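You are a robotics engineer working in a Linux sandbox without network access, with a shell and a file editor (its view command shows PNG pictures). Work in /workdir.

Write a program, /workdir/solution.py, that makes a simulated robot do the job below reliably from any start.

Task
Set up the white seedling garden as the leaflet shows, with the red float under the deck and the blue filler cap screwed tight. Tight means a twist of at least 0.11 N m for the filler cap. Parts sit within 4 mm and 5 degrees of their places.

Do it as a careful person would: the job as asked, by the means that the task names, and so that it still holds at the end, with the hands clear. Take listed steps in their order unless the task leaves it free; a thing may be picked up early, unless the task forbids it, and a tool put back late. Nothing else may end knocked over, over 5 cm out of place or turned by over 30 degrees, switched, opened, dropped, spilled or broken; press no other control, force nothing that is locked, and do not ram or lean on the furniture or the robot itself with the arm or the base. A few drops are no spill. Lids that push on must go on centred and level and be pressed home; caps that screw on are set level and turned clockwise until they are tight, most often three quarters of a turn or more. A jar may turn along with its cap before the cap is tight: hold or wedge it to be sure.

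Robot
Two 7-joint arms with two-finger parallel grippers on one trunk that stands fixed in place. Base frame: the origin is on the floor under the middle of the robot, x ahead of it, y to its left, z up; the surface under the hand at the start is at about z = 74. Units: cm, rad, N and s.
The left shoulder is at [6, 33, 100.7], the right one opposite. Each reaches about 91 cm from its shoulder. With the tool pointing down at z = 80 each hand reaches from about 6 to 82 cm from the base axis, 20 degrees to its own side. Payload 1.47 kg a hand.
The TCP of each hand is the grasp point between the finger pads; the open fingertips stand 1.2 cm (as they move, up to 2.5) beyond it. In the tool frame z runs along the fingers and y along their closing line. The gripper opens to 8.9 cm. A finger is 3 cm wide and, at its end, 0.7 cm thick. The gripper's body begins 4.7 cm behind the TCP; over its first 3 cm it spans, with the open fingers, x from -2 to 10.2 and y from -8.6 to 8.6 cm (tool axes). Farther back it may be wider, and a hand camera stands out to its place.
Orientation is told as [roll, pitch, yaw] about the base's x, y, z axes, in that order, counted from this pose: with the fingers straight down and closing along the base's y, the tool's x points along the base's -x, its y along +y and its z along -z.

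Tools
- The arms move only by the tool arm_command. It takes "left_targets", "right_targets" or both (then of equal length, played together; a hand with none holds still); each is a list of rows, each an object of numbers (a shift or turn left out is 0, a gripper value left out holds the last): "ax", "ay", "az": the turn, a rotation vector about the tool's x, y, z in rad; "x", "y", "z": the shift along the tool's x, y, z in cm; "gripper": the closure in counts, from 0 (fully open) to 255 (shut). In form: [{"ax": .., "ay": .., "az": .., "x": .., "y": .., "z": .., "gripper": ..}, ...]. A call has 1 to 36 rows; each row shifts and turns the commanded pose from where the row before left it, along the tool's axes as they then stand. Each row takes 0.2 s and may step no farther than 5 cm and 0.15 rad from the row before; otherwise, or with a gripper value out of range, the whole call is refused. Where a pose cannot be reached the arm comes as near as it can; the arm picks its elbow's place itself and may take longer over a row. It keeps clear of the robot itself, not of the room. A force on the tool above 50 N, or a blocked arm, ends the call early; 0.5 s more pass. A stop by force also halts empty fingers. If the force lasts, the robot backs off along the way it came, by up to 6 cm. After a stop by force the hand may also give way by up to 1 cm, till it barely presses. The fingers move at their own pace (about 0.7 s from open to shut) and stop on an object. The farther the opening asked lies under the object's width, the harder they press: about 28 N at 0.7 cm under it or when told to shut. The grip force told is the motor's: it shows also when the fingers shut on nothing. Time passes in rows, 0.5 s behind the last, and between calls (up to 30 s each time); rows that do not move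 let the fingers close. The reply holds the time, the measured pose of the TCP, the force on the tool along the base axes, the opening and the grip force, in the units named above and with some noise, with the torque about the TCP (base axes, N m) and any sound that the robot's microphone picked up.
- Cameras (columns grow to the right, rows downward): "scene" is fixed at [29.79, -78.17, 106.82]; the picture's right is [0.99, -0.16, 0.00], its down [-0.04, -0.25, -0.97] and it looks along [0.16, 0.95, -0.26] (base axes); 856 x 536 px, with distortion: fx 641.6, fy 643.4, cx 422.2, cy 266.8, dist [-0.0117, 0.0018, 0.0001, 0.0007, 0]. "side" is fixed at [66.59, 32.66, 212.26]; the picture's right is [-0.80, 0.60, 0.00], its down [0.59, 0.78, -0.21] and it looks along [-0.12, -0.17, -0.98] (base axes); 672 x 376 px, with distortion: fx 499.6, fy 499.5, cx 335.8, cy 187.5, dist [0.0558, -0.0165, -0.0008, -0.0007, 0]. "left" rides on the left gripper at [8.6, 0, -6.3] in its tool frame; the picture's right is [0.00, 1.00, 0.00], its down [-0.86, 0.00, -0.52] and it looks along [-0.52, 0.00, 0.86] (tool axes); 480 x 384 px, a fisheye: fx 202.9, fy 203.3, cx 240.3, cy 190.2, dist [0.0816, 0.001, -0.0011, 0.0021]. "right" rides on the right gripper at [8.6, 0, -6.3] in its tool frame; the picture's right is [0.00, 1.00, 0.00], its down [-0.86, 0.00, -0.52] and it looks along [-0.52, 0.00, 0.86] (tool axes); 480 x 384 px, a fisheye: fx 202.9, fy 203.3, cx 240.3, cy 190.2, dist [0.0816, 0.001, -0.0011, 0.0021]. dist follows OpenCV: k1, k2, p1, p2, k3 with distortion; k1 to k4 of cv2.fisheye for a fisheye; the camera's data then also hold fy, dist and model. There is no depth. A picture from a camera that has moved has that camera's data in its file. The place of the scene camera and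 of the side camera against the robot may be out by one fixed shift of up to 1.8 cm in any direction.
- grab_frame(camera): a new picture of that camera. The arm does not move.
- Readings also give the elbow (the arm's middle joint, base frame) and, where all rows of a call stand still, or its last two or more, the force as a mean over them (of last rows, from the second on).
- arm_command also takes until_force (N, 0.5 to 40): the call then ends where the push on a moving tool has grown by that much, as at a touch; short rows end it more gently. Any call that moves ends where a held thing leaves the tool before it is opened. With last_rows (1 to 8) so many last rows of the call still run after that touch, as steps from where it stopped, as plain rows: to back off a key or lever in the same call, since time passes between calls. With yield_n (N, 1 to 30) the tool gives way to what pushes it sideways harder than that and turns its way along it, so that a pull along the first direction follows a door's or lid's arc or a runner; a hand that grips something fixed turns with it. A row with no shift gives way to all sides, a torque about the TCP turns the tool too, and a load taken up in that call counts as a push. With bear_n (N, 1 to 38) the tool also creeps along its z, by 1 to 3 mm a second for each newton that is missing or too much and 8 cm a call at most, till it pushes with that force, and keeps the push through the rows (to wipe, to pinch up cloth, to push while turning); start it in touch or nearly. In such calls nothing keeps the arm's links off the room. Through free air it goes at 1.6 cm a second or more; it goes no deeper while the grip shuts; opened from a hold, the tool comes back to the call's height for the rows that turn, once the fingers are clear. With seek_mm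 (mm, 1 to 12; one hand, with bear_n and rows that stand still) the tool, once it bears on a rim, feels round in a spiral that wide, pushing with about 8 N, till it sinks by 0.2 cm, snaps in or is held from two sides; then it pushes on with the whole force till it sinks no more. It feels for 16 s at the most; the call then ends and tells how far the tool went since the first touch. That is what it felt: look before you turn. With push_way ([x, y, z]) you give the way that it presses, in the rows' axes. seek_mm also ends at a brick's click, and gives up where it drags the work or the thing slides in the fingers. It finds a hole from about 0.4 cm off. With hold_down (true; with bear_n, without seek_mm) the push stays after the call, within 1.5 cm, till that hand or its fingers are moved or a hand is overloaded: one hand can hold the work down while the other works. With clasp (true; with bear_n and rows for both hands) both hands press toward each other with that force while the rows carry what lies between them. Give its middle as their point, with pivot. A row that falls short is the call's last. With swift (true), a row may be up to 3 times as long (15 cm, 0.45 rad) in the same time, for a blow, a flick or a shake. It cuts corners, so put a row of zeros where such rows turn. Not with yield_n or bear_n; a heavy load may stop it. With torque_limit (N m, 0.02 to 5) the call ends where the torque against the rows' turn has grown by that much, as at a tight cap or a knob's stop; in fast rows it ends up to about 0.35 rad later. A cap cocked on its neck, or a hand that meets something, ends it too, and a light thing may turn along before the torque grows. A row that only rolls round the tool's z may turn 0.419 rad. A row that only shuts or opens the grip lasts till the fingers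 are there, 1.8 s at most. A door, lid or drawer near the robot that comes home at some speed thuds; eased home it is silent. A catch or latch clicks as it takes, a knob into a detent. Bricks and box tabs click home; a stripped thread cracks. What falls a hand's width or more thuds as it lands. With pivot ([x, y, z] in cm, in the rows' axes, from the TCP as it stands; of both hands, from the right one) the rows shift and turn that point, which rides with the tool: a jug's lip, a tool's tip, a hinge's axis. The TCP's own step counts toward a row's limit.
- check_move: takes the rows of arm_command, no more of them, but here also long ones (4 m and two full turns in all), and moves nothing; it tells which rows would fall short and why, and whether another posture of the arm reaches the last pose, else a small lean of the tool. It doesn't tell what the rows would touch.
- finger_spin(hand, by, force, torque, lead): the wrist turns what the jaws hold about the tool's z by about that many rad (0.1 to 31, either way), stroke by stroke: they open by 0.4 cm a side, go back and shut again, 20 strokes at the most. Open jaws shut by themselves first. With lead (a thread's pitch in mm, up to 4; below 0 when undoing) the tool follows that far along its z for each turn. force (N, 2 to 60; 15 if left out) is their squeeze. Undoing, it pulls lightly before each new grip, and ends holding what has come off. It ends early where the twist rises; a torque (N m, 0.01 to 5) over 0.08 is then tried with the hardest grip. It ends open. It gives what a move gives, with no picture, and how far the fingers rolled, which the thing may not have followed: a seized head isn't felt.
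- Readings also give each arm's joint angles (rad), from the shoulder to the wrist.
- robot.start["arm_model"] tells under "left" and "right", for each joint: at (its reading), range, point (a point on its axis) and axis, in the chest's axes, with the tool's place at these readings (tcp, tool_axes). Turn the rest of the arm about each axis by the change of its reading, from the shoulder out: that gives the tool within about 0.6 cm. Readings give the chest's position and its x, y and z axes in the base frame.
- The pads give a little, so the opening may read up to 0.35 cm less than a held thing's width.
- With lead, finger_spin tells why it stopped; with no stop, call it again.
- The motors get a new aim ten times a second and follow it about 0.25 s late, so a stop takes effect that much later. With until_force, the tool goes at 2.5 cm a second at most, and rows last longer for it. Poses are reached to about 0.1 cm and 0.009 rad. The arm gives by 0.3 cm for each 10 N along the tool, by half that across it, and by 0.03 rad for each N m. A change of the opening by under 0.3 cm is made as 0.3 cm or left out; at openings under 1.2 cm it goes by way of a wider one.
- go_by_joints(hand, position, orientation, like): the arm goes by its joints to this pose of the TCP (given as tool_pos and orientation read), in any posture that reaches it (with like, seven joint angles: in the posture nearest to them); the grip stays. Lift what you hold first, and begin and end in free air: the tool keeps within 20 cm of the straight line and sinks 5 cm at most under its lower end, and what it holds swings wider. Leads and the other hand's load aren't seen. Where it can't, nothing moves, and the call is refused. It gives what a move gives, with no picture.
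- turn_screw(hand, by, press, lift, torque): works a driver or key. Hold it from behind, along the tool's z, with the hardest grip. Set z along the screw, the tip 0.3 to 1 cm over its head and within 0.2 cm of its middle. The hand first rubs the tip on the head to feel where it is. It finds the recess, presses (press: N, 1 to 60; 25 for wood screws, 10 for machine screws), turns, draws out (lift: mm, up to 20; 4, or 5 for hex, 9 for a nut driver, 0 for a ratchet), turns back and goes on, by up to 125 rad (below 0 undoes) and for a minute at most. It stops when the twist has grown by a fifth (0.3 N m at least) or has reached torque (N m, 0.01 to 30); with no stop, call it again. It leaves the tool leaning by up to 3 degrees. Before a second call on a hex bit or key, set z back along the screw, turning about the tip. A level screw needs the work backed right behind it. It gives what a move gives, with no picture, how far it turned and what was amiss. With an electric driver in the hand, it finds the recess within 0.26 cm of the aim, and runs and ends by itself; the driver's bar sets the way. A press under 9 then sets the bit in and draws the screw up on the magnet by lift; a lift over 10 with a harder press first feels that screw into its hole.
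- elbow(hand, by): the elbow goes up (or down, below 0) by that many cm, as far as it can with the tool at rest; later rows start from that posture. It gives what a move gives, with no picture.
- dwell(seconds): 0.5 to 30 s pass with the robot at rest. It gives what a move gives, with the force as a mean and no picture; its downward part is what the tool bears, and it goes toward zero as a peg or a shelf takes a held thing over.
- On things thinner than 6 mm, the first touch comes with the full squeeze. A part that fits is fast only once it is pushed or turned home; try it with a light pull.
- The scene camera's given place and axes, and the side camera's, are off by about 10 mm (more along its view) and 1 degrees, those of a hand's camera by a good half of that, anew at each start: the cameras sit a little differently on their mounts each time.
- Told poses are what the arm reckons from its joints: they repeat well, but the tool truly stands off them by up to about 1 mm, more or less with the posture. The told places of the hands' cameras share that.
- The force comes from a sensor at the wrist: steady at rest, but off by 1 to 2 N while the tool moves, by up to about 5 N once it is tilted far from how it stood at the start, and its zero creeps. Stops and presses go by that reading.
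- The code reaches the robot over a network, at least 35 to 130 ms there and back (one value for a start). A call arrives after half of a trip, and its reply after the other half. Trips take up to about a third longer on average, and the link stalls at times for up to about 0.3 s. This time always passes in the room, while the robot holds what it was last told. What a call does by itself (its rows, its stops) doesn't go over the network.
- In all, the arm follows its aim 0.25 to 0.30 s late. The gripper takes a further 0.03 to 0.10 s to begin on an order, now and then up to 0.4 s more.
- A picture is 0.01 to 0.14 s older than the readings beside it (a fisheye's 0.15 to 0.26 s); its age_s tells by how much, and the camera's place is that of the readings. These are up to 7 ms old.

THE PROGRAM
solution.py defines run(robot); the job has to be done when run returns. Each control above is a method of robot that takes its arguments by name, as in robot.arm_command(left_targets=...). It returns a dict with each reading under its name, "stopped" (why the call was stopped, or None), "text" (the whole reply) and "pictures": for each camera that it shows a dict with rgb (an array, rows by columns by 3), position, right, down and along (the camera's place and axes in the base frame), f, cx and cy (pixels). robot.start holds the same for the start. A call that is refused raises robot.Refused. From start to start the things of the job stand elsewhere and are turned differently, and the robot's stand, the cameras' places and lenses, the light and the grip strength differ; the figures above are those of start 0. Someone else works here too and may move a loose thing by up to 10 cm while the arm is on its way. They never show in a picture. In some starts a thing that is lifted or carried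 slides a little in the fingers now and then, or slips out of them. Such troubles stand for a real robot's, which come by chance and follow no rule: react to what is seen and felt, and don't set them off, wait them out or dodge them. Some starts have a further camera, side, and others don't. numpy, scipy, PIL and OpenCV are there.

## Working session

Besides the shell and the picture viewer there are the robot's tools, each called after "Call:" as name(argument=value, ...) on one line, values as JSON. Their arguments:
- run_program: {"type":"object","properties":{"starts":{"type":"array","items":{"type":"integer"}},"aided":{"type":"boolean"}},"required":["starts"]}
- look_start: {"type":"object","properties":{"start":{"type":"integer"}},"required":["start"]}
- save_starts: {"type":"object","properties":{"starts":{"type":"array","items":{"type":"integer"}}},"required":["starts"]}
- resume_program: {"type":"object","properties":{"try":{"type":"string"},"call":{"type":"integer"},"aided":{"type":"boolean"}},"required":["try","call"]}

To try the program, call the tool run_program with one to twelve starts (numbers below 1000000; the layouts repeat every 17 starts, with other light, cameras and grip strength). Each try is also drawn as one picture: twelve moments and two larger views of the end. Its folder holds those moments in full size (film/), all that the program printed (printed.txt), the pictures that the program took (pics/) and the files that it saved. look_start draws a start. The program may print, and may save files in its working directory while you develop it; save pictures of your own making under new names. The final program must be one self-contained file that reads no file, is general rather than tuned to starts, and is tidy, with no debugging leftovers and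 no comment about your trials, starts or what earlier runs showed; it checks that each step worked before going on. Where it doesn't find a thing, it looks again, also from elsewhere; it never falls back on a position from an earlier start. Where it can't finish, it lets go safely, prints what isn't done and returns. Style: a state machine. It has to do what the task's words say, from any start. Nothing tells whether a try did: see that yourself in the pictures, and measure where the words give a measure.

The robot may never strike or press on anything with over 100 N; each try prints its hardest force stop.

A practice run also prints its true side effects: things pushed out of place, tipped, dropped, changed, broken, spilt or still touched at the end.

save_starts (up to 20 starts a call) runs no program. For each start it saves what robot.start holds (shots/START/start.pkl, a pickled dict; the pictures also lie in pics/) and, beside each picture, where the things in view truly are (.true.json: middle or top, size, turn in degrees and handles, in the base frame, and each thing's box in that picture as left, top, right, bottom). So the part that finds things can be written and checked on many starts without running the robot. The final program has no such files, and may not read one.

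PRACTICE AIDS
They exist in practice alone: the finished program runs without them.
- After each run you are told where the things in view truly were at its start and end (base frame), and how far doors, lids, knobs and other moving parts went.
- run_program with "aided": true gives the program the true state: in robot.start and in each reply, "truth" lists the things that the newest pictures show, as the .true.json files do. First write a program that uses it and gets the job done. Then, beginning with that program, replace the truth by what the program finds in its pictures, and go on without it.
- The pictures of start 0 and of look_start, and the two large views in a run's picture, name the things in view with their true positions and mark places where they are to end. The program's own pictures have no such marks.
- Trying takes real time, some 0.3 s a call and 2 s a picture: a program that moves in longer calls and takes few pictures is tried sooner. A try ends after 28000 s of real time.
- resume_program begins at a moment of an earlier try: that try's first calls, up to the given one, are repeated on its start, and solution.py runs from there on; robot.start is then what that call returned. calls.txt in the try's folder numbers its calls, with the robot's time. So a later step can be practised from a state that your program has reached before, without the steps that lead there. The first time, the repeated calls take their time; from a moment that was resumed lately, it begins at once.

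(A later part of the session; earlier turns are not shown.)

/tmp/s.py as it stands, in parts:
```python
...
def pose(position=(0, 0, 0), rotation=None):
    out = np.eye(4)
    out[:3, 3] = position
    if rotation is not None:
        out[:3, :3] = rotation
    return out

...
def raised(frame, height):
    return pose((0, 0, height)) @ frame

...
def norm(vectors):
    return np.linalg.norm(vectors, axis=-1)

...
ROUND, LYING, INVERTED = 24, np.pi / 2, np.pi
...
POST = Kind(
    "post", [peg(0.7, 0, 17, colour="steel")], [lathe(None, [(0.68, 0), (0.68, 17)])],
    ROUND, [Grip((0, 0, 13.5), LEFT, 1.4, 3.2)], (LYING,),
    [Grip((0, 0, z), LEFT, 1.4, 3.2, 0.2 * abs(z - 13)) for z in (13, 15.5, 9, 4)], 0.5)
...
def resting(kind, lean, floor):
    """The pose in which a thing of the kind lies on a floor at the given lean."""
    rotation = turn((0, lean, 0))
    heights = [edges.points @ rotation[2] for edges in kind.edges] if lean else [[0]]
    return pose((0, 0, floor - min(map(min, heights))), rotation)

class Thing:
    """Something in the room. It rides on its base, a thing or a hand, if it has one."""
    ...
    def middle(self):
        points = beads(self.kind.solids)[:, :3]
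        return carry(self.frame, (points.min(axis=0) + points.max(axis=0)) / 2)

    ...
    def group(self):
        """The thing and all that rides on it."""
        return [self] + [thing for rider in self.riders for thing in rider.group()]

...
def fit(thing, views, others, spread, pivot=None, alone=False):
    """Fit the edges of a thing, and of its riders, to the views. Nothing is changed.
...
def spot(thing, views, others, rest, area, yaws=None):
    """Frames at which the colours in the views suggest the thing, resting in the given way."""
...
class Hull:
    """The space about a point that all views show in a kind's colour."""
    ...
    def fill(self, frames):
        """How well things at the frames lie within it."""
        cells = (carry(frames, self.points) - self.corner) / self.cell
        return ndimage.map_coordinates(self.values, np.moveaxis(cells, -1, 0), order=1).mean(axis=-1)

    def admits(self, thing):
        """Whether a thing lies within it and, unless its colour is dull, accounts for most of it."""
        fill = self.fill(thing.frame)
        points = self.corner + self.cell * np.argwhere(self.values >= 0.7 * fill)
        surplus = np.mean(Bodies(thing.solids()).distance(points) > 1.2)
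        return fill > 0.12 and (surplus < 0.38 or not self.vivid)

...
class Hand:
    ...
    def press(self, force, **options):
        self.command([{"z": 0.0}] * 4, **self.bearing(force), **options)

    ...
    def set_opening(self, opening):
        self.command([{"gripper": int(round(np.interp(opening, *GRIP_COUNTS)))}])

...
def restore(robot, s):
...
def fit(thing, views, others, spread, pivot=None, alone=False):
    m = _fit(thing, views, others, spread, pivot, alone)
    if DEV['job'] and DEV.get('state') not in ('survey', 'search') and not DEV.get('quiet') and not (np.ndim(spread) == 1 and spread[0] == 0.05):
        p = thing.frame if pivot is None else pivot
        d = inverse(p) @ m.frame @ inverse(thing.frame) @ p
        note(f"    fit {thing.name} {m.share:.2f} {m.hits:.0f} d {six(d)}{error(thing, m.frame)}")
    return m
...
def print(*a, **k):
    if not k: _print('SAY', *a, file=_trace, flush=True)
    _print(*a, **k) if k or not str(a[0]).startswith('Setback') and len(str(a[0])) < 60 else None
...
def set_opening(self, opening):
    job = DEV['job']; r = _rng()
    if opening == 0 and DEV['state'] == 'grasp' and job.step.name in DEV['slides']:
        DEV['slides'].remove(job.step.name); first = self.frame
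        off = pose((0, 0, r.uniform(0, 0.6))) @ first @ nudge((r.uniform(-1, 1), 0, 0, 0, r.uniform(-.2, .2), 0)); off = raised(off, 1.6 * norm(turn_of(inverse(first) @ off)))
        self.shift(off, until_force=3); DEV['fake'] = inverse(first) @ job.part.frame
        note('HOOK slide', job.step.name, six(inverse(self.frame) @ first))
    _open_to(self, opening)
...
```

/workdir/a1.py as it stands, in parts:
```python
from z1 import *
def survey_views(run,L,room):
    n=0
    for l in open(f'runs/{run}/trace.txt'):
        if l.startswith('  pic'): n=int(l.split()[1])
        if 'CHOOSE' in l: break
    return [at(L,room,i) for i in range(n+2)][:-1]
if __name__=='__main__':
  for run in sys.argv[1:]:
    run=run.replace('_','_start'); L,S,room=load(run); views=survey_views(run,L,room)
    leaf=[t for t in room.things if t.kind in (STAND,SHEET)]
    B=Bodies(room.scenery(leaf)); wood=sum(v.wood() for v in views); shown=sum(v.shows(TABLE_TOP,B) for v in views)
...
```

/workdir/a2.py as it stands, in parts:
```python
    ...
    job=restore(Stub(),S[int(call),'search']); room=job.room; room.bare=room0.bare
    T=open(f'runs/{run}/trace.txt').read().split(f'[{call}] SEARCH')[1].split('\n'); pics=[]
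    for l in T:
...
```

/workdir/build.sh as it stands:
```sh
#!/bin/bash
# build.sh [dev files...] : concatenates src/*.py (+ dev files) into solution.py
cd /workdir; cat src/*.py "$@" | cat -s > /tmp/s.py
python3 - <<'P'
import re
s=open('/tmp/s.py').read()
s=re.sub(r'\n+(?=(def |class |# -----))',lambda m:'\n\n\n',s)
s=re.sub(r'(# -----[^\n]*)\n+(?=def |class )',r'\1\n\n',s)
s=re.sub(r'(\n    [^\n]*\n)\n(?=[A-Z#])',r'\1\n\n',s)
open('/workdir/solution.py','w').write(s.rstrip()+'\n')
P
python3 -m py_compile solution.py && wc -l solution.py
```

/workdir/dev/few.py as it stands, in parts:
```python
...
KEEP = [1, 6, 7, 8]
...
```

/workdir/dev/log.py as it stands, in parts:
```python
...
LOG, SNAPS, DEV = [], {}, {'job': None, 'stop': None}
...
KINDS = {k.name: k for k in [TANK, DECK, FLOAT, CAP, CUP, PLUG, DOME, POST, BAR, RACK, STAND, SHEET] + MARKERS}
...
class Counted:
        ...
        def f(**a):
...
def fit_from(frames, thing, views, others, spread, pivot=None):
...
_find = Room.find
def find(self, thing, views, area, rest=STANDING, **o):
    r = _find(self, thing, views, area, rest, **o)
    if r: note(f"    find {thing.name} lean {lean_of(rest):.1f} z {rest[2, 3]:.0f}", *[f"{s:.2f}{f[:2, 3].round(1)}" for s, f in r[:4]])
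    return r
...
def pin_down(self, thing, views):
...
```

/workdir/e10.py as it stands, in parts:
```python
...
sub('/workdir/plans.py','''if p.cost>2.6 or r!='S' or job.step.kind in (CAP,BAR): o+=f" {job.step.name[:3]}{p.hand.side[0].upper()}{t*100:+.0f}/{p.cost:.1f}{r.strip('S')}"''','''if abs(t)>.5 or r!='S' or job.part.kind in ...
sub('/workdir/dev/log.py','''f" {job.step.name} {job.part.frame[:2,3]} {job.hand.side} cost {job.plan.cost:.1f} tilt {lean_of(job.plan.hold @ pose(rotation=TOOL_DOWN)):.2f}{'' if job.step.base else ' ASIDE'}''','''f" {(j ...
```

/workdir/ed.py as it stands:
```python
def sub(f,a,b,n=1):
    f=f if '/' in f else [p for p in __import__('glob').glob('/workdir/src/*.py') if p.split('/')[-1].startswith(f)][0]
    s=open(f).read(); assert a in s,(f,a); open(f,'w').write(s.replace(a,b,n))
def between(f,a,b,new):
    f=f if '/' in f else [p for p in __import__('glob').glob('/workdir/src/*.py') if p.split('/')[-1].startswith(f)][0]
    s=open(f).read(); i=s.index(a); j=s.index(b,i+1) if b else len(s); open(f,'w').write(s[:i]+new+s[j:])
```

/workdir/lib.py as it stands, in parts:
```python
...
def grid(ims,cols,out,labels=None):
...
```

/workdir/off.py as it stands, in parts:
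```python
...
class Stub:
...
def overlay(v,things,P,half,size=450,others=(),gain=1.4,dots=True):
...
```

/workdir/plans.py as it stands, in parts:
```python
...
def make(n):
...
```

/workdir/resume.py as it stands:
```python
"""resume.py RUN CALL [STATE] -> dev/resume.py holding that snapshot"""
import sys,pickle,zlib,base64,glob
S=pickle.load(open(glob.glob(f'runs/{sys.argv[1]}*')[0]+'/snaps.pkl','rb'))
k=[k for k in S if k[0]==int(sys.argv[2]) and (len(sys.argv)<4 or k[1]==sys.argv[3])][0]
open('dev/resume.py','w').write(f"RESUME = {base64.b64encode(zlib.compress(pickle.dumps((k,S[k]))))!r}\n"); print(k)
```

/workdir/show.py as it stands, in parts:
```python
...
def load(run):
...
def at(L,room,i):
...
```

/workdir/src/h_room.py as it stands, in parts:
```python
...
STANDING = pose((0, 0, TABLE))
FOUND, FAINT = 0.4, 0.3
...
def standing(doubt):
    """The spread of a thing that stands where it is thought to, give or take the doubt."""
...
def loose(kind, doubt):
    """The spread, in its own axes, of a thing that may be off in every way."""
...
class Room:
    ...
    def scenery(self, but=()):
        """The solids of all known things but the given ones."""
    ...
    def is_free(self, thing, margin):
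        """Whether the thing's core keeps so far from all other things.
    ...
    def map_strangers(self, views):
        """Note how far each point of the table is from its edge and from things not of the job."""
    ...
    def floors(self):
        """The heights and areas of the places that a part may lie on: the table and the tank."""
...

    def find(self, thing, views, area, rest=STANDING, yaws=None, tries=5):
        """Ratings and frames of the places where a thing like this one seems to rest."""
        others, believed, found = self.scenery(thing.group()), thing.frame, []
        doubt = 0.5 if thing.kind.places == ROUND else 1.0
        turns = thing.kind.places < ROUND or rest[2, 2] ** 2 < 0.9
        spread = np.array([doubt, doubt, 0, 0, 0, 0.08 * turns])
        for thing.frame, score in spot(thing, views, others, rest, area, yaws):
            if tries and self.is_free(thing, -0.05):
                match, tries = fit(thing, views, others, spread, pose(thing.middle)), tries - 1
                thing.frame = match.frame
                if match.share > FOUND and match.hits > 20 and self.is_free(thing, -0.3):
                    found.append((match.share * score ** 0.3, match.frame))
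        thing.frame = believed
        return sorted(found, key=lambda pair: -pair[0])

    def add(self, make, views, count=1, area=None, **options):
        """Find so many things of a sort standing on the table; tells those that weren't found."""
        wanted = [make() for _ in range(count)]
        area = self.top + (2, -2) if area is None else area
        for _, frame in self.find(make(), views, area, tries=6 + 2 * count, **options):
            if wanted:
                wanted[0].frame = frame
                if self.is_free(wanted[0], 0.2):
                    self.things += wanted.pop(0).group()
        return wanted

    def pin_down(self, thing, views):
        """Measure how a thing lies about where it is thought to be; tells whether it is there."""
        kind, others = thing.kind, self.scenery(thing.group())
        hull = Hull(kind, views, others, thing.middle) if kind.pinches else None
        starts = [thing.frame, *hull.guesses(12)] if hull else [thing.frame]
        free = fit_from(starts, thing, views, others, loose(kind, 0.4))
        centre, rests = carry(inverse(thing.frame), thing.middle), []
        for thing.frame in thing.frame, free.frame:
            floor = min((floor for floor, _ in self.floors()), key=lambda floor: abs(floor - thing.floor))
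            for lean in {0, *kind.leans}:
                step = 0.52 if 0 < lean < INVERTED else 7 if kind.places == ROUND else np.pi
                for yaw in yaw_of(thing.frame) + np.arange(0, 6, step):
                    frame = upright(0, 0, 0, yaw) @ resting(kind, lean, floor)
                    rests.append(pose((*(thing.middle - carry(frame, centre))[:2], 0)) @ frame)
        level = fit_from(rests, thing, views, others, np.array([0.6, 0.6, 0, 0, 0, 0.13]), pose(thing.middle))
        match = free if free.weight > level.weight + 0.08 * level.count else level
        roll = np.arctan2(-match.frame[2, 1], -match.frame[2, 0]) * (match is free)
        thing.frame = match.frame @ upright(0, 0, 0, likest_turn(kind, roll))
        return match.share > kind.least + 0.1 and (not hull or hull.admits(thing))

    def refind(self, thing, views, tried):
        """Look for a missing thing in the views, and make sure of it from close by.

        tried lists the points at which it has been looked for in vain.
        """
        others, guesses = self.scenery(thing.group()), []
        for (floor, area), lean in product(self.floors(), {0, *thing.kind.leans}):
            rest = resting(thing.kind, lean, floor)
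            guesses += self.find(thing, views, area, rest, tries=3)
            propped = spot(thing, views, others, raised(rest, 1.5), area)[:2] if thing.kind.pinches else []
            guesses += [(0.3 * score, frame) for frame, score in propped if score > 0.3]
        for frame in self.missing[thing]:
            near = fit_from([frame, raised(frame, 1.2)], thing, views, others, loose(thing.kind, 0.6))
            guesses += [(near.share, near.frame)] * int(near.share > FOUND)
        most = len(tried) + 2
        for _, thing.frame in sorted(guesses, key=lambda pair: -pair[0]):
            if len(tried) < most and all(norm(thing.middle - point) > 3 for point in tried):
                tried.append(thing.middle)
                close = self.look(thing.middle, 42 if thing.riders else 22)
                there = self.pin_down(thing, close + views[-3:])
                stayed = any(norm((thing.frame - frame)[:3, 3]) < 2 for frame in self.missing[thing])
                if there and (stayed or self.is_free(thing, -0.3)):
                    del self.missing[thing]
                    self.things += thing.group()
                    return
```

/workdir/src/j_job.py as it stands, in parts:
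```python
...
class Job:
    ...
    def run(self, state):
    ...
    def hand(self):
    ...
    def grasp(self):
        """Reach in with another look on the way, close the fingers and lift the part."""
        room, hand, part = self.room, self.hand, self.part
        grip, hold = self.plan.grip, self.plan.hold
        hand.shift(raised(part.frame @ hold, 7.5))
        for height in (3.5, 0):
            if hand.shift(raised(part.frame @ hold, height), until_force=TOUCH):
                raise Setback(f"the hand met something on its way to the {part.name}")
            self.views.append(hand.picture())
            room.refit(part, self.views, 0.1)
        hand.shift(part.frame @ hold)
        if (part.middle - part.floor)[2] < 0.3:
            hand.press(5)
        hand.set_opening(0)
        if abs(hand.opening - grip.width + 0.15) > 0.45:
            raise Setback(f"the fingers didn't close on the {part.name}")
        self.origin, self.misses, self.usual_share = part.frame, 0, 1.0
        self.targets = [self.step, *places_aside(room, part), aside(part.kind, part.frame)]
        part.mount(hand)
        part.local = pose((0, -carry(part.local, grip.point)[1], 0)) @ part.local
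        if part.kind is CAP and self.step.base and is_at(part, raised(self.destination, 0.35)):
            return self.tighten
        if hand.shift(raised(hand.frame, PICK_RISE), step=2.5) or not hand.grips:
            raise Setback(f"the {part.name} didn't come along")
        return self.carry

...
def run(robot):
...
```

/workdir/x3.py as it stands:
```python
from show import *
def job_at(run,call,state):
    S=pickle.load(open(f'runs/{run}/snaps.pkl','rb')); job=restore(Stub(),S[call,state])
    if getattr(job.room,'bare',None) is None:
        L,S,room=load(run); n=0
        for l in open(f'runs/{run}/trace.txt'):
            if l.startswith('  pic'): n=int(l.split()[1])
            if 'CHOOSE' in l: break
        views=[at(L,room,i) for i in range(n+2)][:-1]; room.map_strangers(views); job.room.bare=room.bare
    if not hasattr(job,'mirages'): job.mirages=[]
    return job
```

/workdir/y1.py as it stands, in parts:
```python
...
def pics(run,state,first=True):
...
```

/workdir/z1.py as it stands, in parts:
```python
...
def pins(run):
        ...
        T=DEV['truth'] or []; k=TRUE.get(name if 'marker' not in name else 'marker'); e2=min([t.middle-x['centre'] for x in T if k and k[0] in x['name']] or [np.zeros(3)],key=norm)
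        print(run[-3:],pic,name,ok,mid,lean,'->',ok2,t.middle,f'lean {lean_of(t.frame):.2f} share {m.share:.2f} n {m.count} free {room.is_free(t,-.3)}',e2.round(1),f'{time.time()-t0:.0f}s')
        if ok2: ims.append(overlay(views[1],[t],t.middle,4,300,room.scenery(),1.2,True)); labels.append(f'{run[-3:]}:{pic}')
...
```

View /workdir/v/a.png

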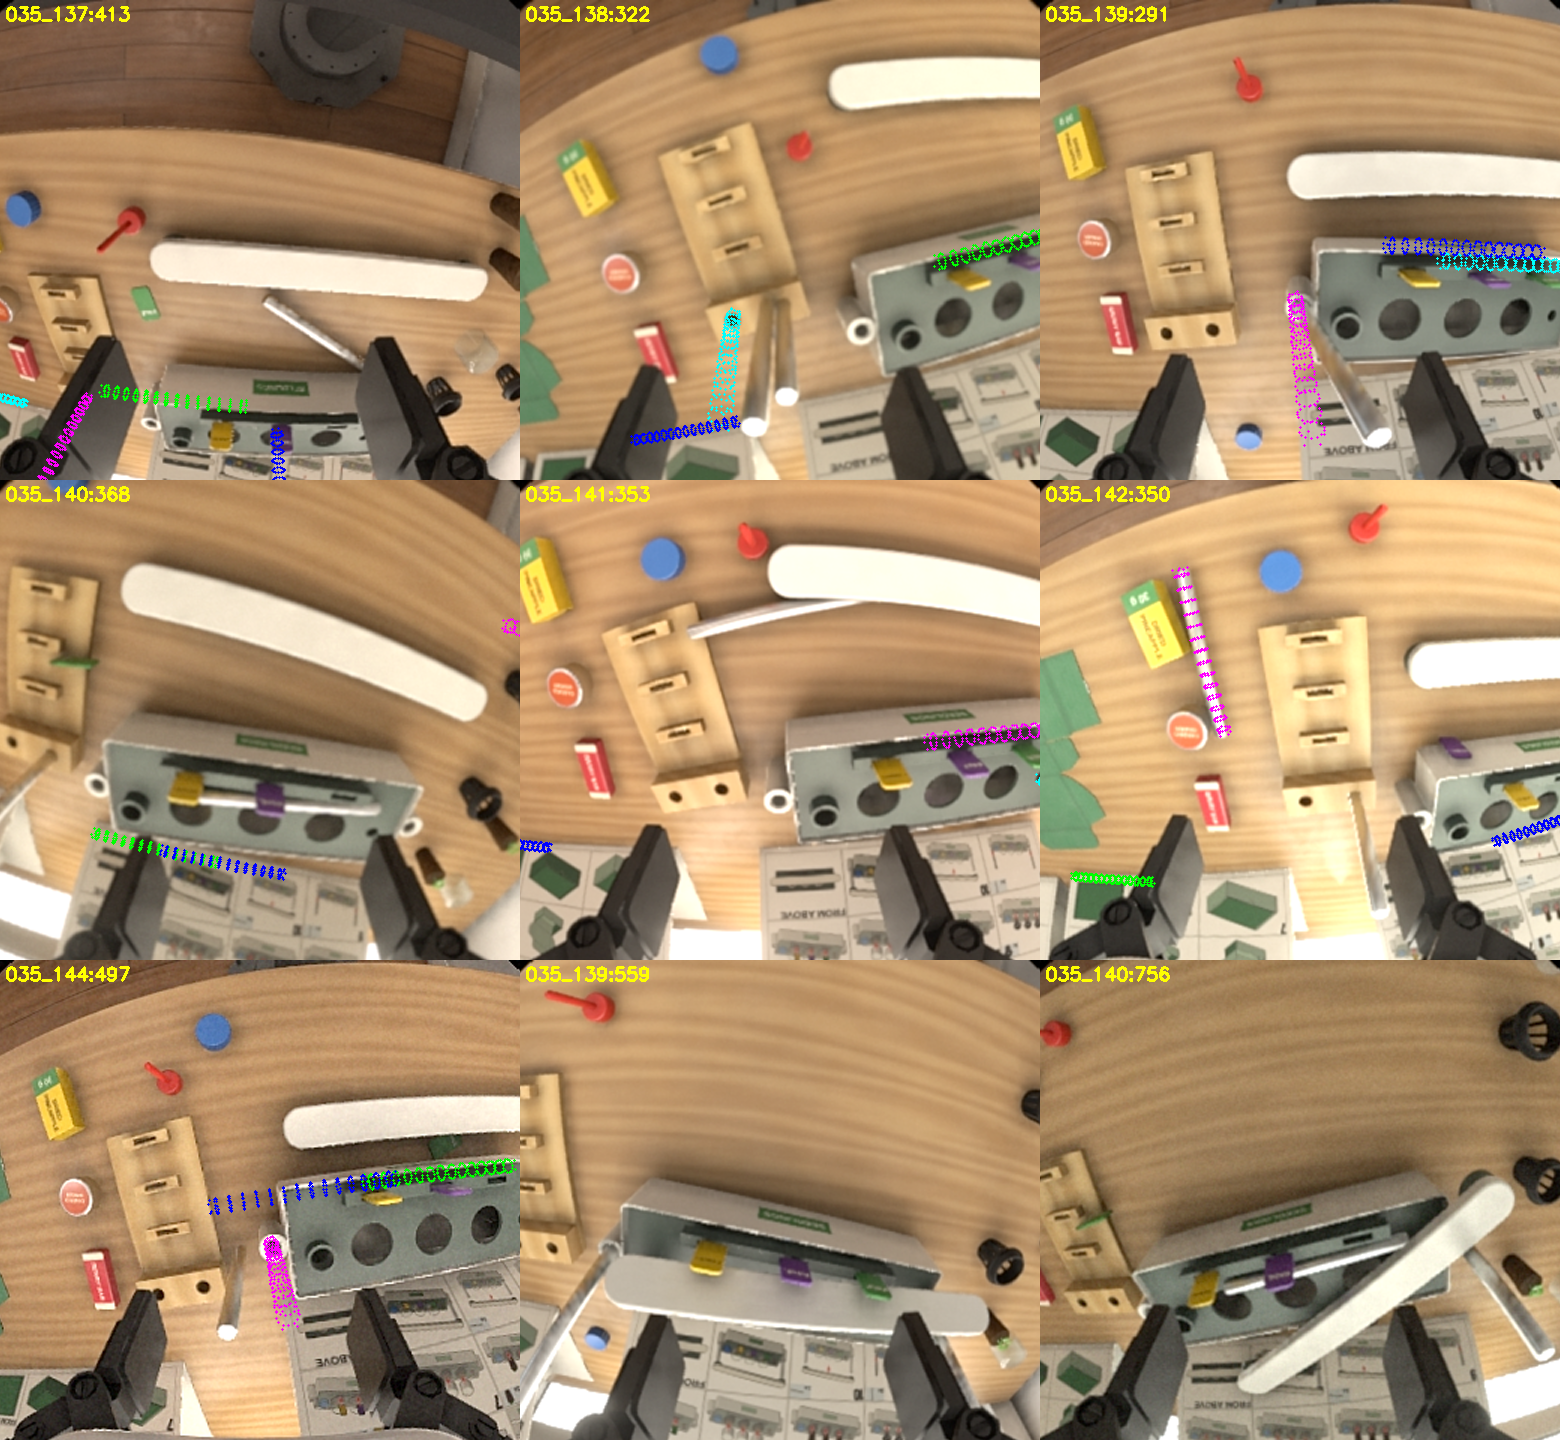

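```bash
cd /workdir && cat > a3.py <<'E'
from a1 import *
from x3 import *
def case(a):
    run,call,*o=a.split(':'); run=run.replace('_','_start'); L,S,room0=load(run); sv=survey_views(run,L,room0); room0.map_strangers(sv)
    job=restore(Stub(),S[int(call),'search']); room=job.room; room.bare=room0.bare
    T=open(f'runs/{run}/trace.txt').read().split(f'[{call}] SEARCH')[1].split('\n'); pics=[]
    for l in T:
        if l.startswith('  pic'): pics.append(int(l.split()[1]))
        elif pics and l.startswith('    '): break
    return room,[at(L,room0,i) for i in pics],list(room.missing)[0]
CASES='035_137:413 035_138:322 035_139:291 035_140:368 035_141:353 035_142:350 035_143:329 035_144:497'.split()
if __name__=='__main__':
  for a in CASES:
    room,views,thing=case(a); others=room.scenery(thing.group()); R=[]
    for (floor,area),lean in product(room.floors(),(0,LYING)):
        rest=resting(POST,lean,floor); k=0
        for thing.frame,score in spot(thing,views,others,rest,area):
            if k<40 and room.is_free(thing,-0.05):
                m=fit(thing,views,others,np.array([.5,.5,0,0,0,.08*(lean>0)]),pose(thing.middle)); thing.frame=m.frame; k+=1
                R.append((m.share,f'{m.share:.2f} n{m.count} #{k} s{score:.2f} {thing.middle.round(0)}'+('' if room.is_free(thing,-.3) else 'X')))
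    print(a,len(views),*[r for _,r in sorted(R)[::-1][:5]],sep=' | ')
E
python3 a3.py
```

```text
035_137:413 | 3 | 0.73 n341 #9 s0.40 [51. -8. 75.] | 0.72 n341 #8 s0.44 [51. -8. 75.] | 0.72 n93 #7 s0.44 [76. -3. 75.] | 0.69 n73 #1 s0.53 [ 76. -68.  75.]X | 0.68 n75 #24 s0.23 [93. 32. 75.]
035_138:322 | 3 | 0.80 n68 #29 s0.16 [49. -1. 75.] | 0.77 n102 #3 s0.39 [ 80. -65.  75.]X | 0.69 n122 #11 s0.27 [79. -3. 75.] | 0.69 n102 #22 s0.20 [ 48. -10.  75.] | 0.66 n105 #23 s0.20 [ 48. -10.  75.]
035_139:291 | 3 | 0.94 n50 #23 s0.18 [88. 23. 75.] | 0.93 n48 #14 s0.21 [95. 30. 75.] | 0.92 n40 #11 s0.24 [98. 32. 75.] | 0.92 n54 #15 s0.20 [54.  6. 75.] | 0.91 n52 #16 s0.20 [54.  6. 75.]
035_140:368 | 3 | 0.92 n48 #1 s0.62 [ 76. -40.  75.]X | 0.87 n112 #39 s0.18 [58.  1. 75.] | 0.86 n112 #31 s0.18 [58.  0. 75.] | 0.85 n55 #26 s0.19 [71. -1. 75.] | 0.84 n112 #37 s0.18 [58.  5. 75.]
035_141:353 | 3 | 0.92 n54 #16 s0.21 [88. 26. 75.] | 0.90 n75 #15 s0.22 [87. 25. 75.] | 0.88 n103 #18 s0.21 [75.  5. 75.] | 0.86 n149 #2 s0.60 [ 81. -54.  75.]X | 0.85 n48 #8 s0.40 [65. 15. 82.]X
035_142:350 | 3 | 0.91 n136 #38 s0.12 [68. 10. 75.] | 0.90 n152 #33 s0.13 [68.  4. 75.] | 0.89 n155 #39 s0.12 [68.  4. 75.] | 0.86 n47 #15 s0.20 [95. 38. 75.] | 0.82 n46 #11 s0.23 [93. 36. 75.]
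035_143:329 | 3 | 0.93 n49 #16 s0.16 [ 39. -20.  75.] | 0.83 n55 #13 s0.16 [ 39. -19.  75.]X | 0.75 n72 #26 s0.15 [ 57. -31.  75.] | 0.74 n323 #2 s0.55 [38. 10. 75.] | 0.74 n72 #30 s0.15 [ 57. -31.  75.]
035_144:497 | 3 | 0.84 n71 #1 s0.39 [ 81. -63.  75.]X | 0.76 n43 #16 s0.34 [65. 12. 82.] | 0.75 n77 #2 s0.37 [ 81. -55.  75.]X | 0.74 n201 #14 s0.29 [73.  4. 75.] | 0.73 n200 #2 s0.35 [60. -5. 81.]
```

```bash
cd /workdir && sed -i "s/R.append((m.share,f'{m.share:.2f}/R.append((m.weight,f'w{m.weight:.0f} {m.share:.2f}/" a3.py && python3 a3.py
```

```text
035_137:413 | 3 | w113 0.73 n341 #9 s0.40 [51. -8. 75.] | w112 0.72 n341 #8 s0.44 [51. -8. 75.] | w33 0.56 n198 #26 s0.24 [58. -2. 81.] | w33 0.62 n143 #2 s0.53 [ 76. -59.  75.]X | w32 0.72 n93 #7 s0.44 [76. -3. 75.]
035_138:322 | 3 | w61 0.58 n330 #10 s0.28 [ 80. -12.  75.] | w41 0.65 n157 #1 s0.45 [ 81. -54.  75.]X | w40 0.77 n102 #3 s0.39 [ 80. -65.  75.]X | w38 0.69 n122 #11 s0.27 [79. -3. 75.] | w32 0.65 n121 #4 s0.36 [79.  2. 75.]
035_139:291 | 3 | w57 0.67 n202 #3 s0.35 [64. -1. 81.] | w57 0.67 n205 #8 s0.32 [64. -1. 81.] | w52 0.64 n205 #2 s0.35 [63. -3. 81.] | w51 0.68 n173 #2 s0.52 [ 81. -47.  75.]X | w47 0.63 n201 #4 s0.34 [63. -4. 81.]
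035_140:368 | 3 | w56 0.87 n112 #39 s0.18 [58.  1. 75.] | w54 0.86 n112 #31 s0.18 [58.  0. 75.] | w52 0.84 n112 #37 s0.18 [58.  5. 75.] | w51 0.84 n112 #30 s0.18 [58.  6. 75.] | w38 0.72 n109 #21 s0.20 [49. 12. 75.]
035_141:353 | 3 | w76 0.72 n230 #6 s0.46 [ 51. -17.  75.]X | w71 0.86 n149 #2 s0.60 [ 81. -54.  75.]X | w68 0.84 n150 #1 s0.66 [ 81. -53.  75.]X | w64 0.79 n158 #3 s0.59 [ 81. -50.  75.]X | w60 0.85 n128 #4 s0.53 [ 81. -61.  75.]X
035_142:350 | 3 | w113 0.70 n372 #2 s0.57 [ 54. -31.  75.] | w111 0.69 n372 #1 s0.63 [ 54. -31.  75.] | w79 0.90 n152 #33 s0.13 [68.  4. 75.] | w78 0.89 n155 #39 s0.12 [68.  4. 75.] | w72 0.91 n136 #38 s0.12 [68. 10. 75.]
035_143:329 | 3 | w112 0.74 n323 #2 s0.55 [38. 10. 75.] | w112 0.74 n324 #1 s0.56 [38. 10. 75.] | w68 0.62 n300 #2 s0.30 [ 46. -12.  81.] | w57 0.58 n307 #1 s0.31 [ 46. -13.  81.] | w44 0.54 n303 #3 s0.30 [46. -7. 81.]
035_144:497 | 3 | w109 0.69 n372 #24 s0.27 [ 66. -27.  82.] | w70 0.74 n201 #14 s0.29 [73.  4. 75.] | w69 0.73 n200 #2 s0.35 [60. -5. 81.] | w66 0.73 n195 #4 s0.31 [60. -6. 81.] | w60 0.69 n199 #9 s0.33 [72.  0. 75.]
```

```bash
cd /workdir && python3 - <<'E'
from ed import *
between('h','    def find(self','    def add(','''    def find(self, thing, views, area, rest=STANDING, yaws=None, tries=5):
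        """Matches at the places where a thing like this one seems to rest, the likeliest first."""
        others, believed, found = self.scenery(thing.group()), thing.frame, []
        doubt = 0.5 if thing.kind.places == ROUND else 1.0
        turns = thing.kind.places < ROUND or rest[2, 2] ** 2 < 0.9
        spread = np.array([doubt, doubt, 0, 0, 0, 0.08 * turns])
        for thing.frame, score in spot(thing, views, others, rest, area, yaws):
            if tries and self.is_free(thing, -0.05):
                match, tries = fit(thing, views, others, spread, pose(thing.middle)), tries - 1
                if match.share > FOUND and match.hits > 20:
                    found.append((match.share * score ** 0.3, match))
        thing.frame = believed
        return [match for _, match in sorted(found, key=lambda pair: -pair[0])]

''')
sub('h','''        for _, frame in self.find(make(), views, area, tries=6 + 2 * count, **options):
            if wanted:
                wanted[0].frame = frame
''','''        for match in self.find(make(), views, area, tries=6 + 2 * count, **options):
            if wanted:
                wanted[0].frame = match.frame
''')
between('h','        others, guesses = self.scenery','                tried.append(thing.middle)','''        others = self.scenery(thing.group())
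        matches = [fit_from([frame, raised(frame, 1.2)], thing, views, others, loose(thing.kind, 0.6))
                   for frame in self.missing[thing]]
        propped = []
        for (floor, area), lean in product(self.floors(), {0, *thing.kind.leans}):
            rest = resting(thing.kind, lean, floor)
            matches += self.find(thing, views, area, rest, tries=25)
            propped += spot(thing, views, others, raised(rest, 1.5), area)[:3] if thing.kind.pinches else []
        guesses = [(match.weight, match.frame) for match in matches if match.share > FOUND]
        guesses += [(20 * score, frame) for frame, score in propped if score > 0.3]
        most = len(tried) + 2
        for _, thing.frame in sorted(guesses, key=lambda pair: -pair[0]):
            if len(tried) < most and all(norm(thing.middle - point) > 3 for point in tried) and self.is_free(thing, -0.65):
''')
sub('dev/log.py','''*[f"{s:.2f}{f[:2, 3].round(1)}" for s, f in r[:4]])''','''*[f"{m.weight:.0f}{m.frame[:2, 3].round(1)}" for m in sorted(r, key=lambda m: -m.weight)[:3]])''')
E
cat > a4.py <<'E'
from z1 import *
run,P=sys.argv[1].split(':'); run=run.replace('_','_start'); L,S,room=load(run); ims=[]
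for pic,name,ok,mid,lean,e in pins(run):
    if pic!=int(P): continue
    views=[at(L,room,i) for i in range(pic-5,pic+1)]; views=views[3:]+views[:3]
    t=Thing(KINDS[name],resting(KINDS[name],lean,74)); t.frame=pose(mid-t.middle)@t.frame
    ok2=room.pin_down(t,views); m=fit(t,views,room.scenery(),standing(.05)); h=Hull(t.kind,views,room.scenery(),t.middle)
    print(ok2,t.middle,m.share,m.count,h.fill(t.frame),h.admits(t))
    ims+=[overlay(v,[t],t.middle,5,260,room.scenery(),1.4,True) for v in views]
lib.grid(ims,6,'v/a.png',['']*len(ims))
E
python3 a4.py 035_144:37; python3 a2.py 035_137:111 035_138:116 035_139:142 035_140:111 035_141:171 035_142:144 035_143:144 035_144:111 035_137:413 035_141:353 035_144:497 035_138:322 > /tmp/o.txt; cat /tmp/o.txt; python3 a4.py 035_144:37 >/dev/null
```

```text
False [57.23 -0.8  74.14] 0.8306033296557133 148 0.16711667 False
035_137:111 green marker 3s ['[54.3 -9.6 74.1] 1.6', '[ 36.1 -54.6  74.1] 1.6', '[ 40.9 -55.2  74.1] 1.6', '[ 37.6 -46.7  76.3] 0.0']
035_138:116 green marker 2s ['[59.4 -7.5 74.1] 1.6', '[ 40.7 -55.1  74.1] 1.6', '[ 46.2 -42.7  76.3] 0.0', '[58.5 -6.5 77.8] 0.0']
035_139:142 purple marker 4s ['[ 62.5 -27.   74.1] 1.6', '[ 60.3 -19.1  76.3] 0.0', '[45.2 12.7 76.3] 0.0', '[ 56.  -44.4  76.3] 0.0']
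035_140:111 green marker 2s ['[ 53.5 -16.   77.8] 0.0']
035_141:171 yellow marker 2s ['[ 56.7 -21.   74.1] 1.6']
035_142:144 purple marker 5s ['[67.1 -6.3 76.3] 0.0', '[ 61.5 -36.   74.1] 1.6', '[67.8  0.2 76.3] 0.0', '[61.8 21.7 74.1] 1.6']
035_143:144 green marker 2s ['[ 46.7 -23.7  76.3] 0.0', '[45.9 -8.  76.3] 0.0', '[ 54.5 -68.   77.8] 0.0', '[ 49.8 -66.9  75.6] 1.6']
035_144:111 green marker 3s ['[57.2 -0.8 74.1] 1.6', '[ 41.7 -49.   74.1] 1.6', '[ 43.  -41.5  77.8] 0.0', '[59.3 -9.  76.3] 0.0']
035_137:413 post 6s ['[51.2 -7.6 74.7] 1.6', '[75.5 -2.8 74.7] 1.6', '[44.  -2.  74.7] 1.6', '[76.1  1.7 74.7] 1.6']
035_141:353 post 7s ['[ 51.5 -16.6  74.7] 1.6', '[74.8  4.9 74.7] 1.6', '[61.4  3.8 81.1] 1.6', '[74.4 11.  74.7] 1.6']
035_144:497 post 8s ['[ 66.1 -26.9  82.5] 0.0', '[72.6  3.9 74.7] 1.6', '[59.8 -5.4 81.1] 1.6', '[72.5  0.4 74.7] 1.6']
035_138:322 post 7s ['[ 79.8 -12.3  74.7] 1.6', '[78.6 -3.2 74.7] 1.6', '[78.9  1.8 74.7] 1.6', '[48.2 -9.8 74.7] 1.6']
```

View /workdir/v/a.png

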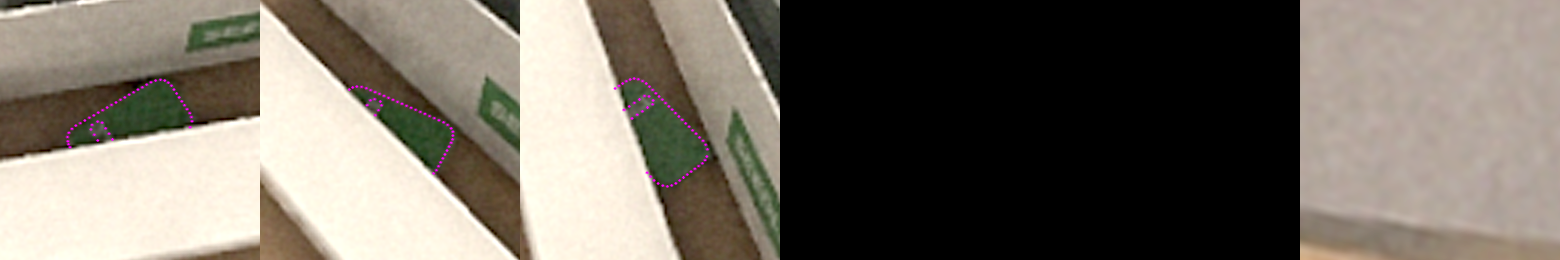

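```bash
cd /workdir && cat > a5.py <<'E'
from z1 import *
for run in sys.argv[1:]:
    run=run.replace('_','_start'); L,S,room=load(run); seen=[]
    for pic,name,ok,mid,lean,e in pins(run):
        if not KINDS[name].pinches or name=='post' or ok=='True' or any(norm(mid-s)<1 for s in seen): continue
        seen.append(mid)
        views=[at(L,room,i) for i in range(pic-5,pic+1)]; views=views[3:]+views[:3]
        t=Thing(KINDS[name],resting(KINDS[name],lean,74)); t.frame=pose(mid-t.middle)@t.frame
        ok2=room.pin_down(t,views); m=fit(t,views,room.scenery(),standing(.05))
        if m.share>0.55: print(run[-3:],pic,name,ok2,t.middle.round(1),f'share {m.share:.2f} n {m.count}',e)
E
(python3 a5.py 035_140 035_142 035_141 034_125 034_135 > /tmp/o1.txt &  python3 a5.py 035_144 034_126 034_127 > /tmp/o2.txt; wait); cat /tmp/o1.txt /tmp/o2.txt
```

```text
140 58 green marker True [57.5  2.1 77.4] share 0.66 n 406  
142 52 purple marker False [ 87.6 -71.7  84.7] share 0.57 n 87  
142 64 purple marker False [ 71.5 -35.   75.6] share 0.59 n 323  
142 73 purple marker False [59.   8.9 74.1] share 0.64 n 73  
142 76 purple marker True [67.2 -6.3 76.3] share 0.91 n 432   e [-0.   0.1  0. ]
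141 174 net cup False [70.1 22.9 77.1] share 0.88 n 152   e [-0.1  0.1  0. ]
141 179 net cup False [83.7 -7.9 76.3] share 0.57 n 35  
141 205 net cup False [44.1 34.6 77.2] share 0.78 n 338   e [-0.1  0.  -0. ]
135 127 yellow marker False [ 41.2 -47.6  75.1] share 0.56 n 437  
135 136 yellow marker False [ 48.1 -36.7  74.1] share 0.69 n 136  
135 144 yellow marker True [ 54.4 -27.9  74.1] share 0.73 n 181   e [-0.2  0.2  0.5]
144 34 green marker True [ 42.5 -44.2  76.6] share 0.58 n 347  
144 37 green marker False [57.2 -0.8 74.1] share 0.83 n 148   e [0.  0.2 0. ]
144 80 green marker False [57.2 -0.8 74.1] share 0.78 n 171  
144 102 green marker False [59.1 -8.9 76.3] share 0.59 n 325  
```

```bash
cd /workdir && python3 - <<'E'
from ed import *
sub('h','''        return match.share > kind.least + 0.1 and (not hull or hull.admits(thing))
''','''        return match.share > kind.least + (0.1 if not hull or hull.admits(thing) else 0.35)
''')
E
cat > dev/x.py <<'E'
DEV['stop'] = lambda job, name: name == 'choose' and job.room.robot.n > 25
E
python3 resume.py 035_start137 321 && ./build.sh dev/log.py dev/few.py dev/resume.py dev/x.py; head -3 runs/035_start137/calls.txt; grep -n "SEARCH\|CHOOSE\|APPROACH" runs/035_start137/trace.txt | sed -n 18,30p
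```

```text
(321, 'choose')
2286 solution.py
1 2.1 s go_by_joints
2 3.1 s dwell
3 3.2 s grab_frame
291:[223] SEARCH t=358
311:[243] CHOOSE t=389
312:[243] APPROACH t=389 green marker [ 47.91 -17.58] left tilt 1.57 DRAW
324:[253] CHOOSE t=410
325:[253] APPROACH t=410 green marker [ 43.44 -17.93] left tilt 0.97
357:[280] CHOOSE t=447
358:[280] SEARCH t=447
389:[311] CHOOSE t=494
390:[311] APPROACH t=494 green marker [ 51.67 -31.64] right tilt 1.57 DRAW
402:[321] CHOOSE t=515
403:[321] APPROACH t=515 green marker [ 47.71 -29.31] right tilt 1.27
431:[346] CHOOSE t=551
432:[346] SEARCH t=551
```

Call:
resume_program(try="035_start137", call=321, aided=true)

```text
start 137: the program ran to its end; ended at 588 s after 44 calls; force stops 0; side effects: none; picture: runs/036_start137/film.png
truly, at the start (base frame, cm): garden tank middle [63.3, -11.5, 77.5], turned -89.0 degrees; level float middle [38.7, -28.8, 78.1], turned 73.0 degrees; garden deck middle [39.5, -10.0, 75.1], turned -90.0 degrees; net cup middle [37.3, 21.5, 76.5], turned -102.0 degrees; seedling plug middle [38.4, 12.4, 76.6], turned 114.0 degrees; clear dome middle [38.7, 37.7, 76.3], turned -8.0 degrees; kale marker middle [52.6, -38.5, 77.5], turned -86.0 degrees; net cup middle [57.5, 26.4, 76.5], turned -126.0 degrees; seedling plug middle [32.2, 9.4, 76.6], turned -176.0 degrees; clear dome middle [45.9, 27.5, 76.3], turned 3.0 degrees; basil marker middle [57.6, -38.2, 77.5], turned -86.0 degrees; net cup middle [60.2, 13.4, 76.5], turned -74.0 degrees; seedling plug middle [68.3, 40.6, 76.6], turned 67.0 degrees; clear dome middle [51.6, 15.1, 76.3], turned 12.0 degrees; chard marker middle [47.7, -38.8, 77.5], turned -86.0 degrees; lamp post middle [64.1, -35.1, 83.5], turned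 -86.0 degrees
truly, at the end (base frame, cm): garden tank middle [63.3, -11.5, 77.5], turned -89.0 degrees; level float middle [38.7, -28.8, 78.1], turned 73.0 degrees; garden deck middle [63.3, -11.5, 81.1], turned -89.0 degrees; net cup middle [37.3, 21.5, 76.5], turned -102.0 degrees; seedling plug middle [38.4, 12.4, 76.6], turned 114.0 degrees; clear dome middle [38.7, 37.7, 76.3], turned -8.0 degrees; kale marker middle [48.7, -26.8, 74.1], turned 89.0 degrees; net cup middle [57.5, 26.4, 76.5], turned -126.0 degrees; seedling plug middle [32.2, 9.4, 76.6], turned -176.0 degrees; clear dome middle [45.9, 27.5, 76.3], turned 3.0 degrees; basil marker middle [59.5, -11.6, 83.0], turned -89.0 degrees; net cup middle [60.2, 13.4, 76.5], turned -74.0 degrees; seedling plug middle [68.3, 40.6, 76.6], turned 67.0 degrees; clear dome middle [51.6, 15.1, 76.3], turned 12.0 degrees; chard marker middle [59.7, -18.4, 83.0], turned -88.0 degrees; lamp post middle [63.9, -35.1, 83.5], turned -87.0 degrees
```

```bash
cd /workdir && cut -c1-200 runs/036_start137/trace.txt | grep -v "^  pic"; grep -n "marker" runs/035_start137/trace.txt | sed -n '/^27[3-9]\|^28\|^29\|^32[5-9]\|^3[345]/p' | cut -c1-150
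```

```text
[321] CHOOSE t=515
[321] APPROACH t=515 green marker [ 47.71 -29.31] right tilt 1.27
  go right [57.7 -4.3 91.5] q [ 0.49  0.45  0.03  1.59 -0.01  1.1  -2.34] dq 0.03 dp 0.08 w 0.0 5.3s 
  arm  [57.71,-4.24,91.52] m[0.01 0.06 0.02] F [-0.1,-0.4,0.6] T [0.05,-0.02,-0.01] w 8.01 g 0.0 el -24.69 1.4s 
  go right [61.08 -4.23 91.5 ] q [0.48 0.57 0.   1.41 0.   1.18 0.16] dq 0.00 dp 0.04 w 8.01 3.7s 
    fit tank 0.76 547 d [-0.    0.17  0.    0.    0.    0.29] e [0.  0.2 0. ]
  arm  [61.1,-4.24,91.52] m[ 0.02 -0.01  0.02] F [-0.1,-0.3,0.5] T [0.06,-0.02,-0.01] w 3.81 g 0.0 el -23.71 1.4s 
  go right [ 56.49 -17.06  92.96] q [ 0.83  0.5  -0.63  1.54  0.2   1.42  1.4 ] dq 0.03 dp 0.10 w 3.81 2.3s 
  go right [ 51.42 -28.15  86.06] q [ 1.07  0.57 -1.08  1.92  0.43  1.28  2.63] dq 0.02 dp 0.07 w 3.81 2.1s 
    fit green marker 0.89 80 d [-0.09  0.05  0.    0.   -0.   -0.11] e [-0.1  0.1  0. ]
[333] GRASP t=534
  arm  [51.3,-28.14,84.6] m[-0.03 -0.03  0.04] F [0.1,-0.1,0.6] T [0.05,-0.02,0.0] w 3.81 g 0.1 el -19.2 0.9s 
  arm {'until_force': 4.0} [51.36,-28.07,80.57] m[0.03 0.04 0.01] F [0.2,-0.5,0.3] T [0.08,0.01,-0.01] w 3.81 g 0.1 el -18.21 2.1s 
    fit green marker 0.88 155 d [-0.   -0.01  0.    0.   -0.   -0.03] e [-0.1  0.1  0. ]
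  arm {'until_force': 4.0} [51.35,-28.17,77.1] m[ 0.02 -0.06  0.04] F [0.0,0.0,0.7] T [0.02,-0.04,0.0] w 3.81 g 0.1 el -17.61 2.1s 
    fit green marker 0.87 228 d [ 0.    0.01  0.    0.    0.   -0.04] e [-0.1  0.1  0. ]
  arm  [51.36,-28.14,77.12] m[ 0.03 -0.03  0.06] F [0.0,-0.1,0.5] T [0.03,-0.04,-0.01] w 3.81 g 0.1 el -17.6 0.9s 
  arm {'bear_n': 5} [51.4,-28.11,76.72] m[ 0.07  0.   -0.34] F [-2.3,-0.3,5.9] T [0.05,0.01,0.0] w 3.81 g 0.1 el -17.5 1.4s 
  arm  [51.54,-28.07,76.75] m[0.14 0.04 0.03] F [1.6,0.2,7.3] T [0.05,-0.03,0.0] w 0.0 g 21.8 el -17.5 1.4s 
SAY Setback: the fingers didn't close on the green marker
[343] RECOVER t=545
  arm  [51.53,-28.08,76.85] m[0.13 0.03 0.13] F [0.2,-0.7,2.1] T [0.12,-0.02,-0.03] w 3.2 g 0.1 el -17.5 2.0s 
  arm {'until_force': 8} [51.33,-28.06,84.46] m[-0.2   0.02 -0.39] F [-0.1,-0.2,0.5] T [0.05,-0.04,-0.02] w 3.2 g 0.1 el -19.39 3.8s 
[345] CHOOSE t=551
[345] SEARCH t=551
  go right [ 51.35 -28.08  88.51] q [ 1.09  0.52 -1.1   1.9   0.38  1.32  2.66] dq 0.00 dp 0.06 w 3.2 1.2s 
  go right [ 46.52 -20.11  96.74] q [ 0.32 -0.15 -0.01  2.2  -0.01  1.09 -1.63] dq 0.01 dp 0.02 w 3.2 5.5s 
  arm  [46.53,-20.09,96.77] m[0.01 0.02 0.03] F [0.0,-0.2,0.5] T [0.04,-0.01,0.0] w 7.96 g 0.1 el -32.8 1.3s 
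  go right [ 40.91 -26.78  96.74] q [ 0.68 -0.44 -0.45  2.42 -0.21  1.12 -2.59] dq 0.01 dp 0.04 w 7.96 2.1s 
  go right [ 48.28 -37.53  96.74] q [-0.05 -0.15 -0.06  2.2   0.    1.08  1.63] dq 0.06 dp 0.06 w 7.96 5.6s 
    best green marker 0.91 237 d [ 0.1   2.83 -0.4  17.42  0.61 -0.37] lean 1.58 e [-0.   0.1 -0.1]
    find green marker lean 1.6 z 74 137[ 46.4 -26.7] 94[ 51.  -26.7]
  go right [ 47.56 -24.11  86.64] q [ 0.21  0.    0.    2.35 -0.01  0.79 -1.77] dq 0.05 dp 0.09 w 7.96 6.6s 
  go right [ 43.52 -25.88  85.83] q [ 0.26 -0.23 -0.05  2.69 -0.17  0.49 -2.65] dq 0.05 dp 0.08 w 7.96 1.9s 
  go right [ 48.35 -29.46  86.64] q [-0.02 -0.    0.1   2.36  0.01  0.78  1.77] dq 0.06 dp 0.06 w 7.96 5.9s 
    best green marker 0.92 479 d [  0.08  -0.     0.02   0.    -0.1  179.33] lean 1.57 e [ 0.   0.1 -0. ]
    best green marker 0.90 470 d [  -0.02    0.01    0.08 -179.32    1.7     0.  ] lean 1.57 e [0.  0.1 0. ]
    PIN green marker True [ 48.7  -26.67  74.14] lean 1.57  e [0.  0.1 0. ]
cpu 7.506754052000001
273:[210] APPROACH t=340 green marker [ 47.72 -10.58] left tilt 1.57
278:    fit green marker 0.93 83 d [ 0.07 -0.12  0.   -0.    0.   -0.48] e [ 0.1  0.1 -0.1]
283:    fit green marker 0.90 157 d [-0.05 -0.03  0.   -0.   -0.   -0.07] e [ 0.1  0.  -0.1]
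286:    fit green marker 0.60 158 d [-0.   -0.    0.    0.    0.   -0.05]
287:SAY Setback: the green marker isn't where it was
325:[253] APPROACH t=410 green marker [ 43.44 -17.93] left tilt 0.97
335:    fit green marker 0.88 78 d [-0.   -0.05  0.   -0.    0.   -0.35] e [ 0.   0.  -0.1]
340:    fit green marker 0.88 154 d [ 0.    0.02  0.   -0.    0.   -0.03] e [ 0.   0.1 -0.1]
343:    fit green marker 0.87 226 d [-0.    0.    0.    0.   -0.   -0.05] e [ 0.   0.1 -0.1]
```

```bash
cd /workdir && python3 - <<'E'
from ed import *
sub('j','''            hand.press(5)
        hand.set_opening(0)
''','''            hand.press(4)
            hand.set_opening(grip.width - 0.3)
        else:
            hand.set_opening(0)
''')
E
./build.sh dev/log.py dev/few.py dev/resume.py dev/x.py
```

```text
2288 solution.py
```

Call:
resume_program(try="035_start137", call=321)

```text
start 137: the program ran to its end; ended at 588 s after 44 calls; force stops 0; side effects: none; picture: runs/037_start137/film.png
truly, at the start (base frame, cm): garden tank middle [63.3, -11.5, 77.5], turned -89.0 degrees; level float middle [38.7, -28.8, 78.1], turned 73.0 degrees; garden deck middle [39.5, -10.0, 75.1], turned -90.0 degrees; net cup middle [37.3, 21.5, 76.5], turned -102.0 degrees; seedling plug middle [38.4, 12.4, 76.6], turned 114.0 degrees; clear dome middle [38.7, 37.7, 76.3], turned -8.0 degrees; kale marker middle [52.6, -38.5, 77.5], turned -86.0 degrees; net cup middle [57.5, 26.4, 76.5], turned -126.0 degrees; seedling plug middle [32.2, 9.4, 76.6], turned -176.0 degrees; clear dome middle [45.9, 27.5, 76.3], turned 3.0 degrees; basil marker middle [57.6, -38.2, 77.5], turned -86.0 degrees; net cup middle [60.2, 13.4, 76.5], turned -74.0 degrees; seedling plug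 middle [68.3, 40.6, 76.6], turned 67.0 degrees; clear dome middle [51.6, 15.1, 76.3], turned 12.0 degrees; chard marker middle [47.7, -38.8, 77.5], turned -86.0 degrees; lamp post middle [64.1, -35.1, 83.5], turned -86.0 degrees
truly, at the end (base frame, cm): garden tank middle [63.3, -11.5, 77.5], turned -89.0 degrees; level float middle [38.7, -28.8, 78.1], turned 73.0 degrees; garden deck middle [63.3, -11.5, 81.1], turned -89.0 degrees; net cup middle [37.3, 21.5, 76.5], turned -102.0 degrees; seedling plug middle [38.4, 12.4, 76.6], turned 114.0 degrees; clear dome middle [38.7, 37.7, 76.3], turned -8.0 degrees; kale marker middle [49.7, -28.6, 74.1], turned 105.0 degrees; net cup middle [57.5, 26.4, 76.5], turned -126.0 degrees; seedling plug middle [32.2, 9.4, 76.6], turned -176.0 degrees; clear dome middle [45.9, 27.5, 76.3], turned 3.0 degrees; basil marker middle [59.5, -11.6, 83.0], turned -89.0 degrees; net cup middle [60.2, 13.4, 76.5], turned -74.0 degrees; seedling plug middle [68.3, 40.6, 76.6], turned 67.0 degrees; clear dome middle [51.6, 15.1, 76.3], turned 12.0 degrees; chard marker middle [59.7, -18.4, 83.0], turned -88.0 degrees; lamp post middle [63.9, -35.1, 83.5], turned -87.0 degrees
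```

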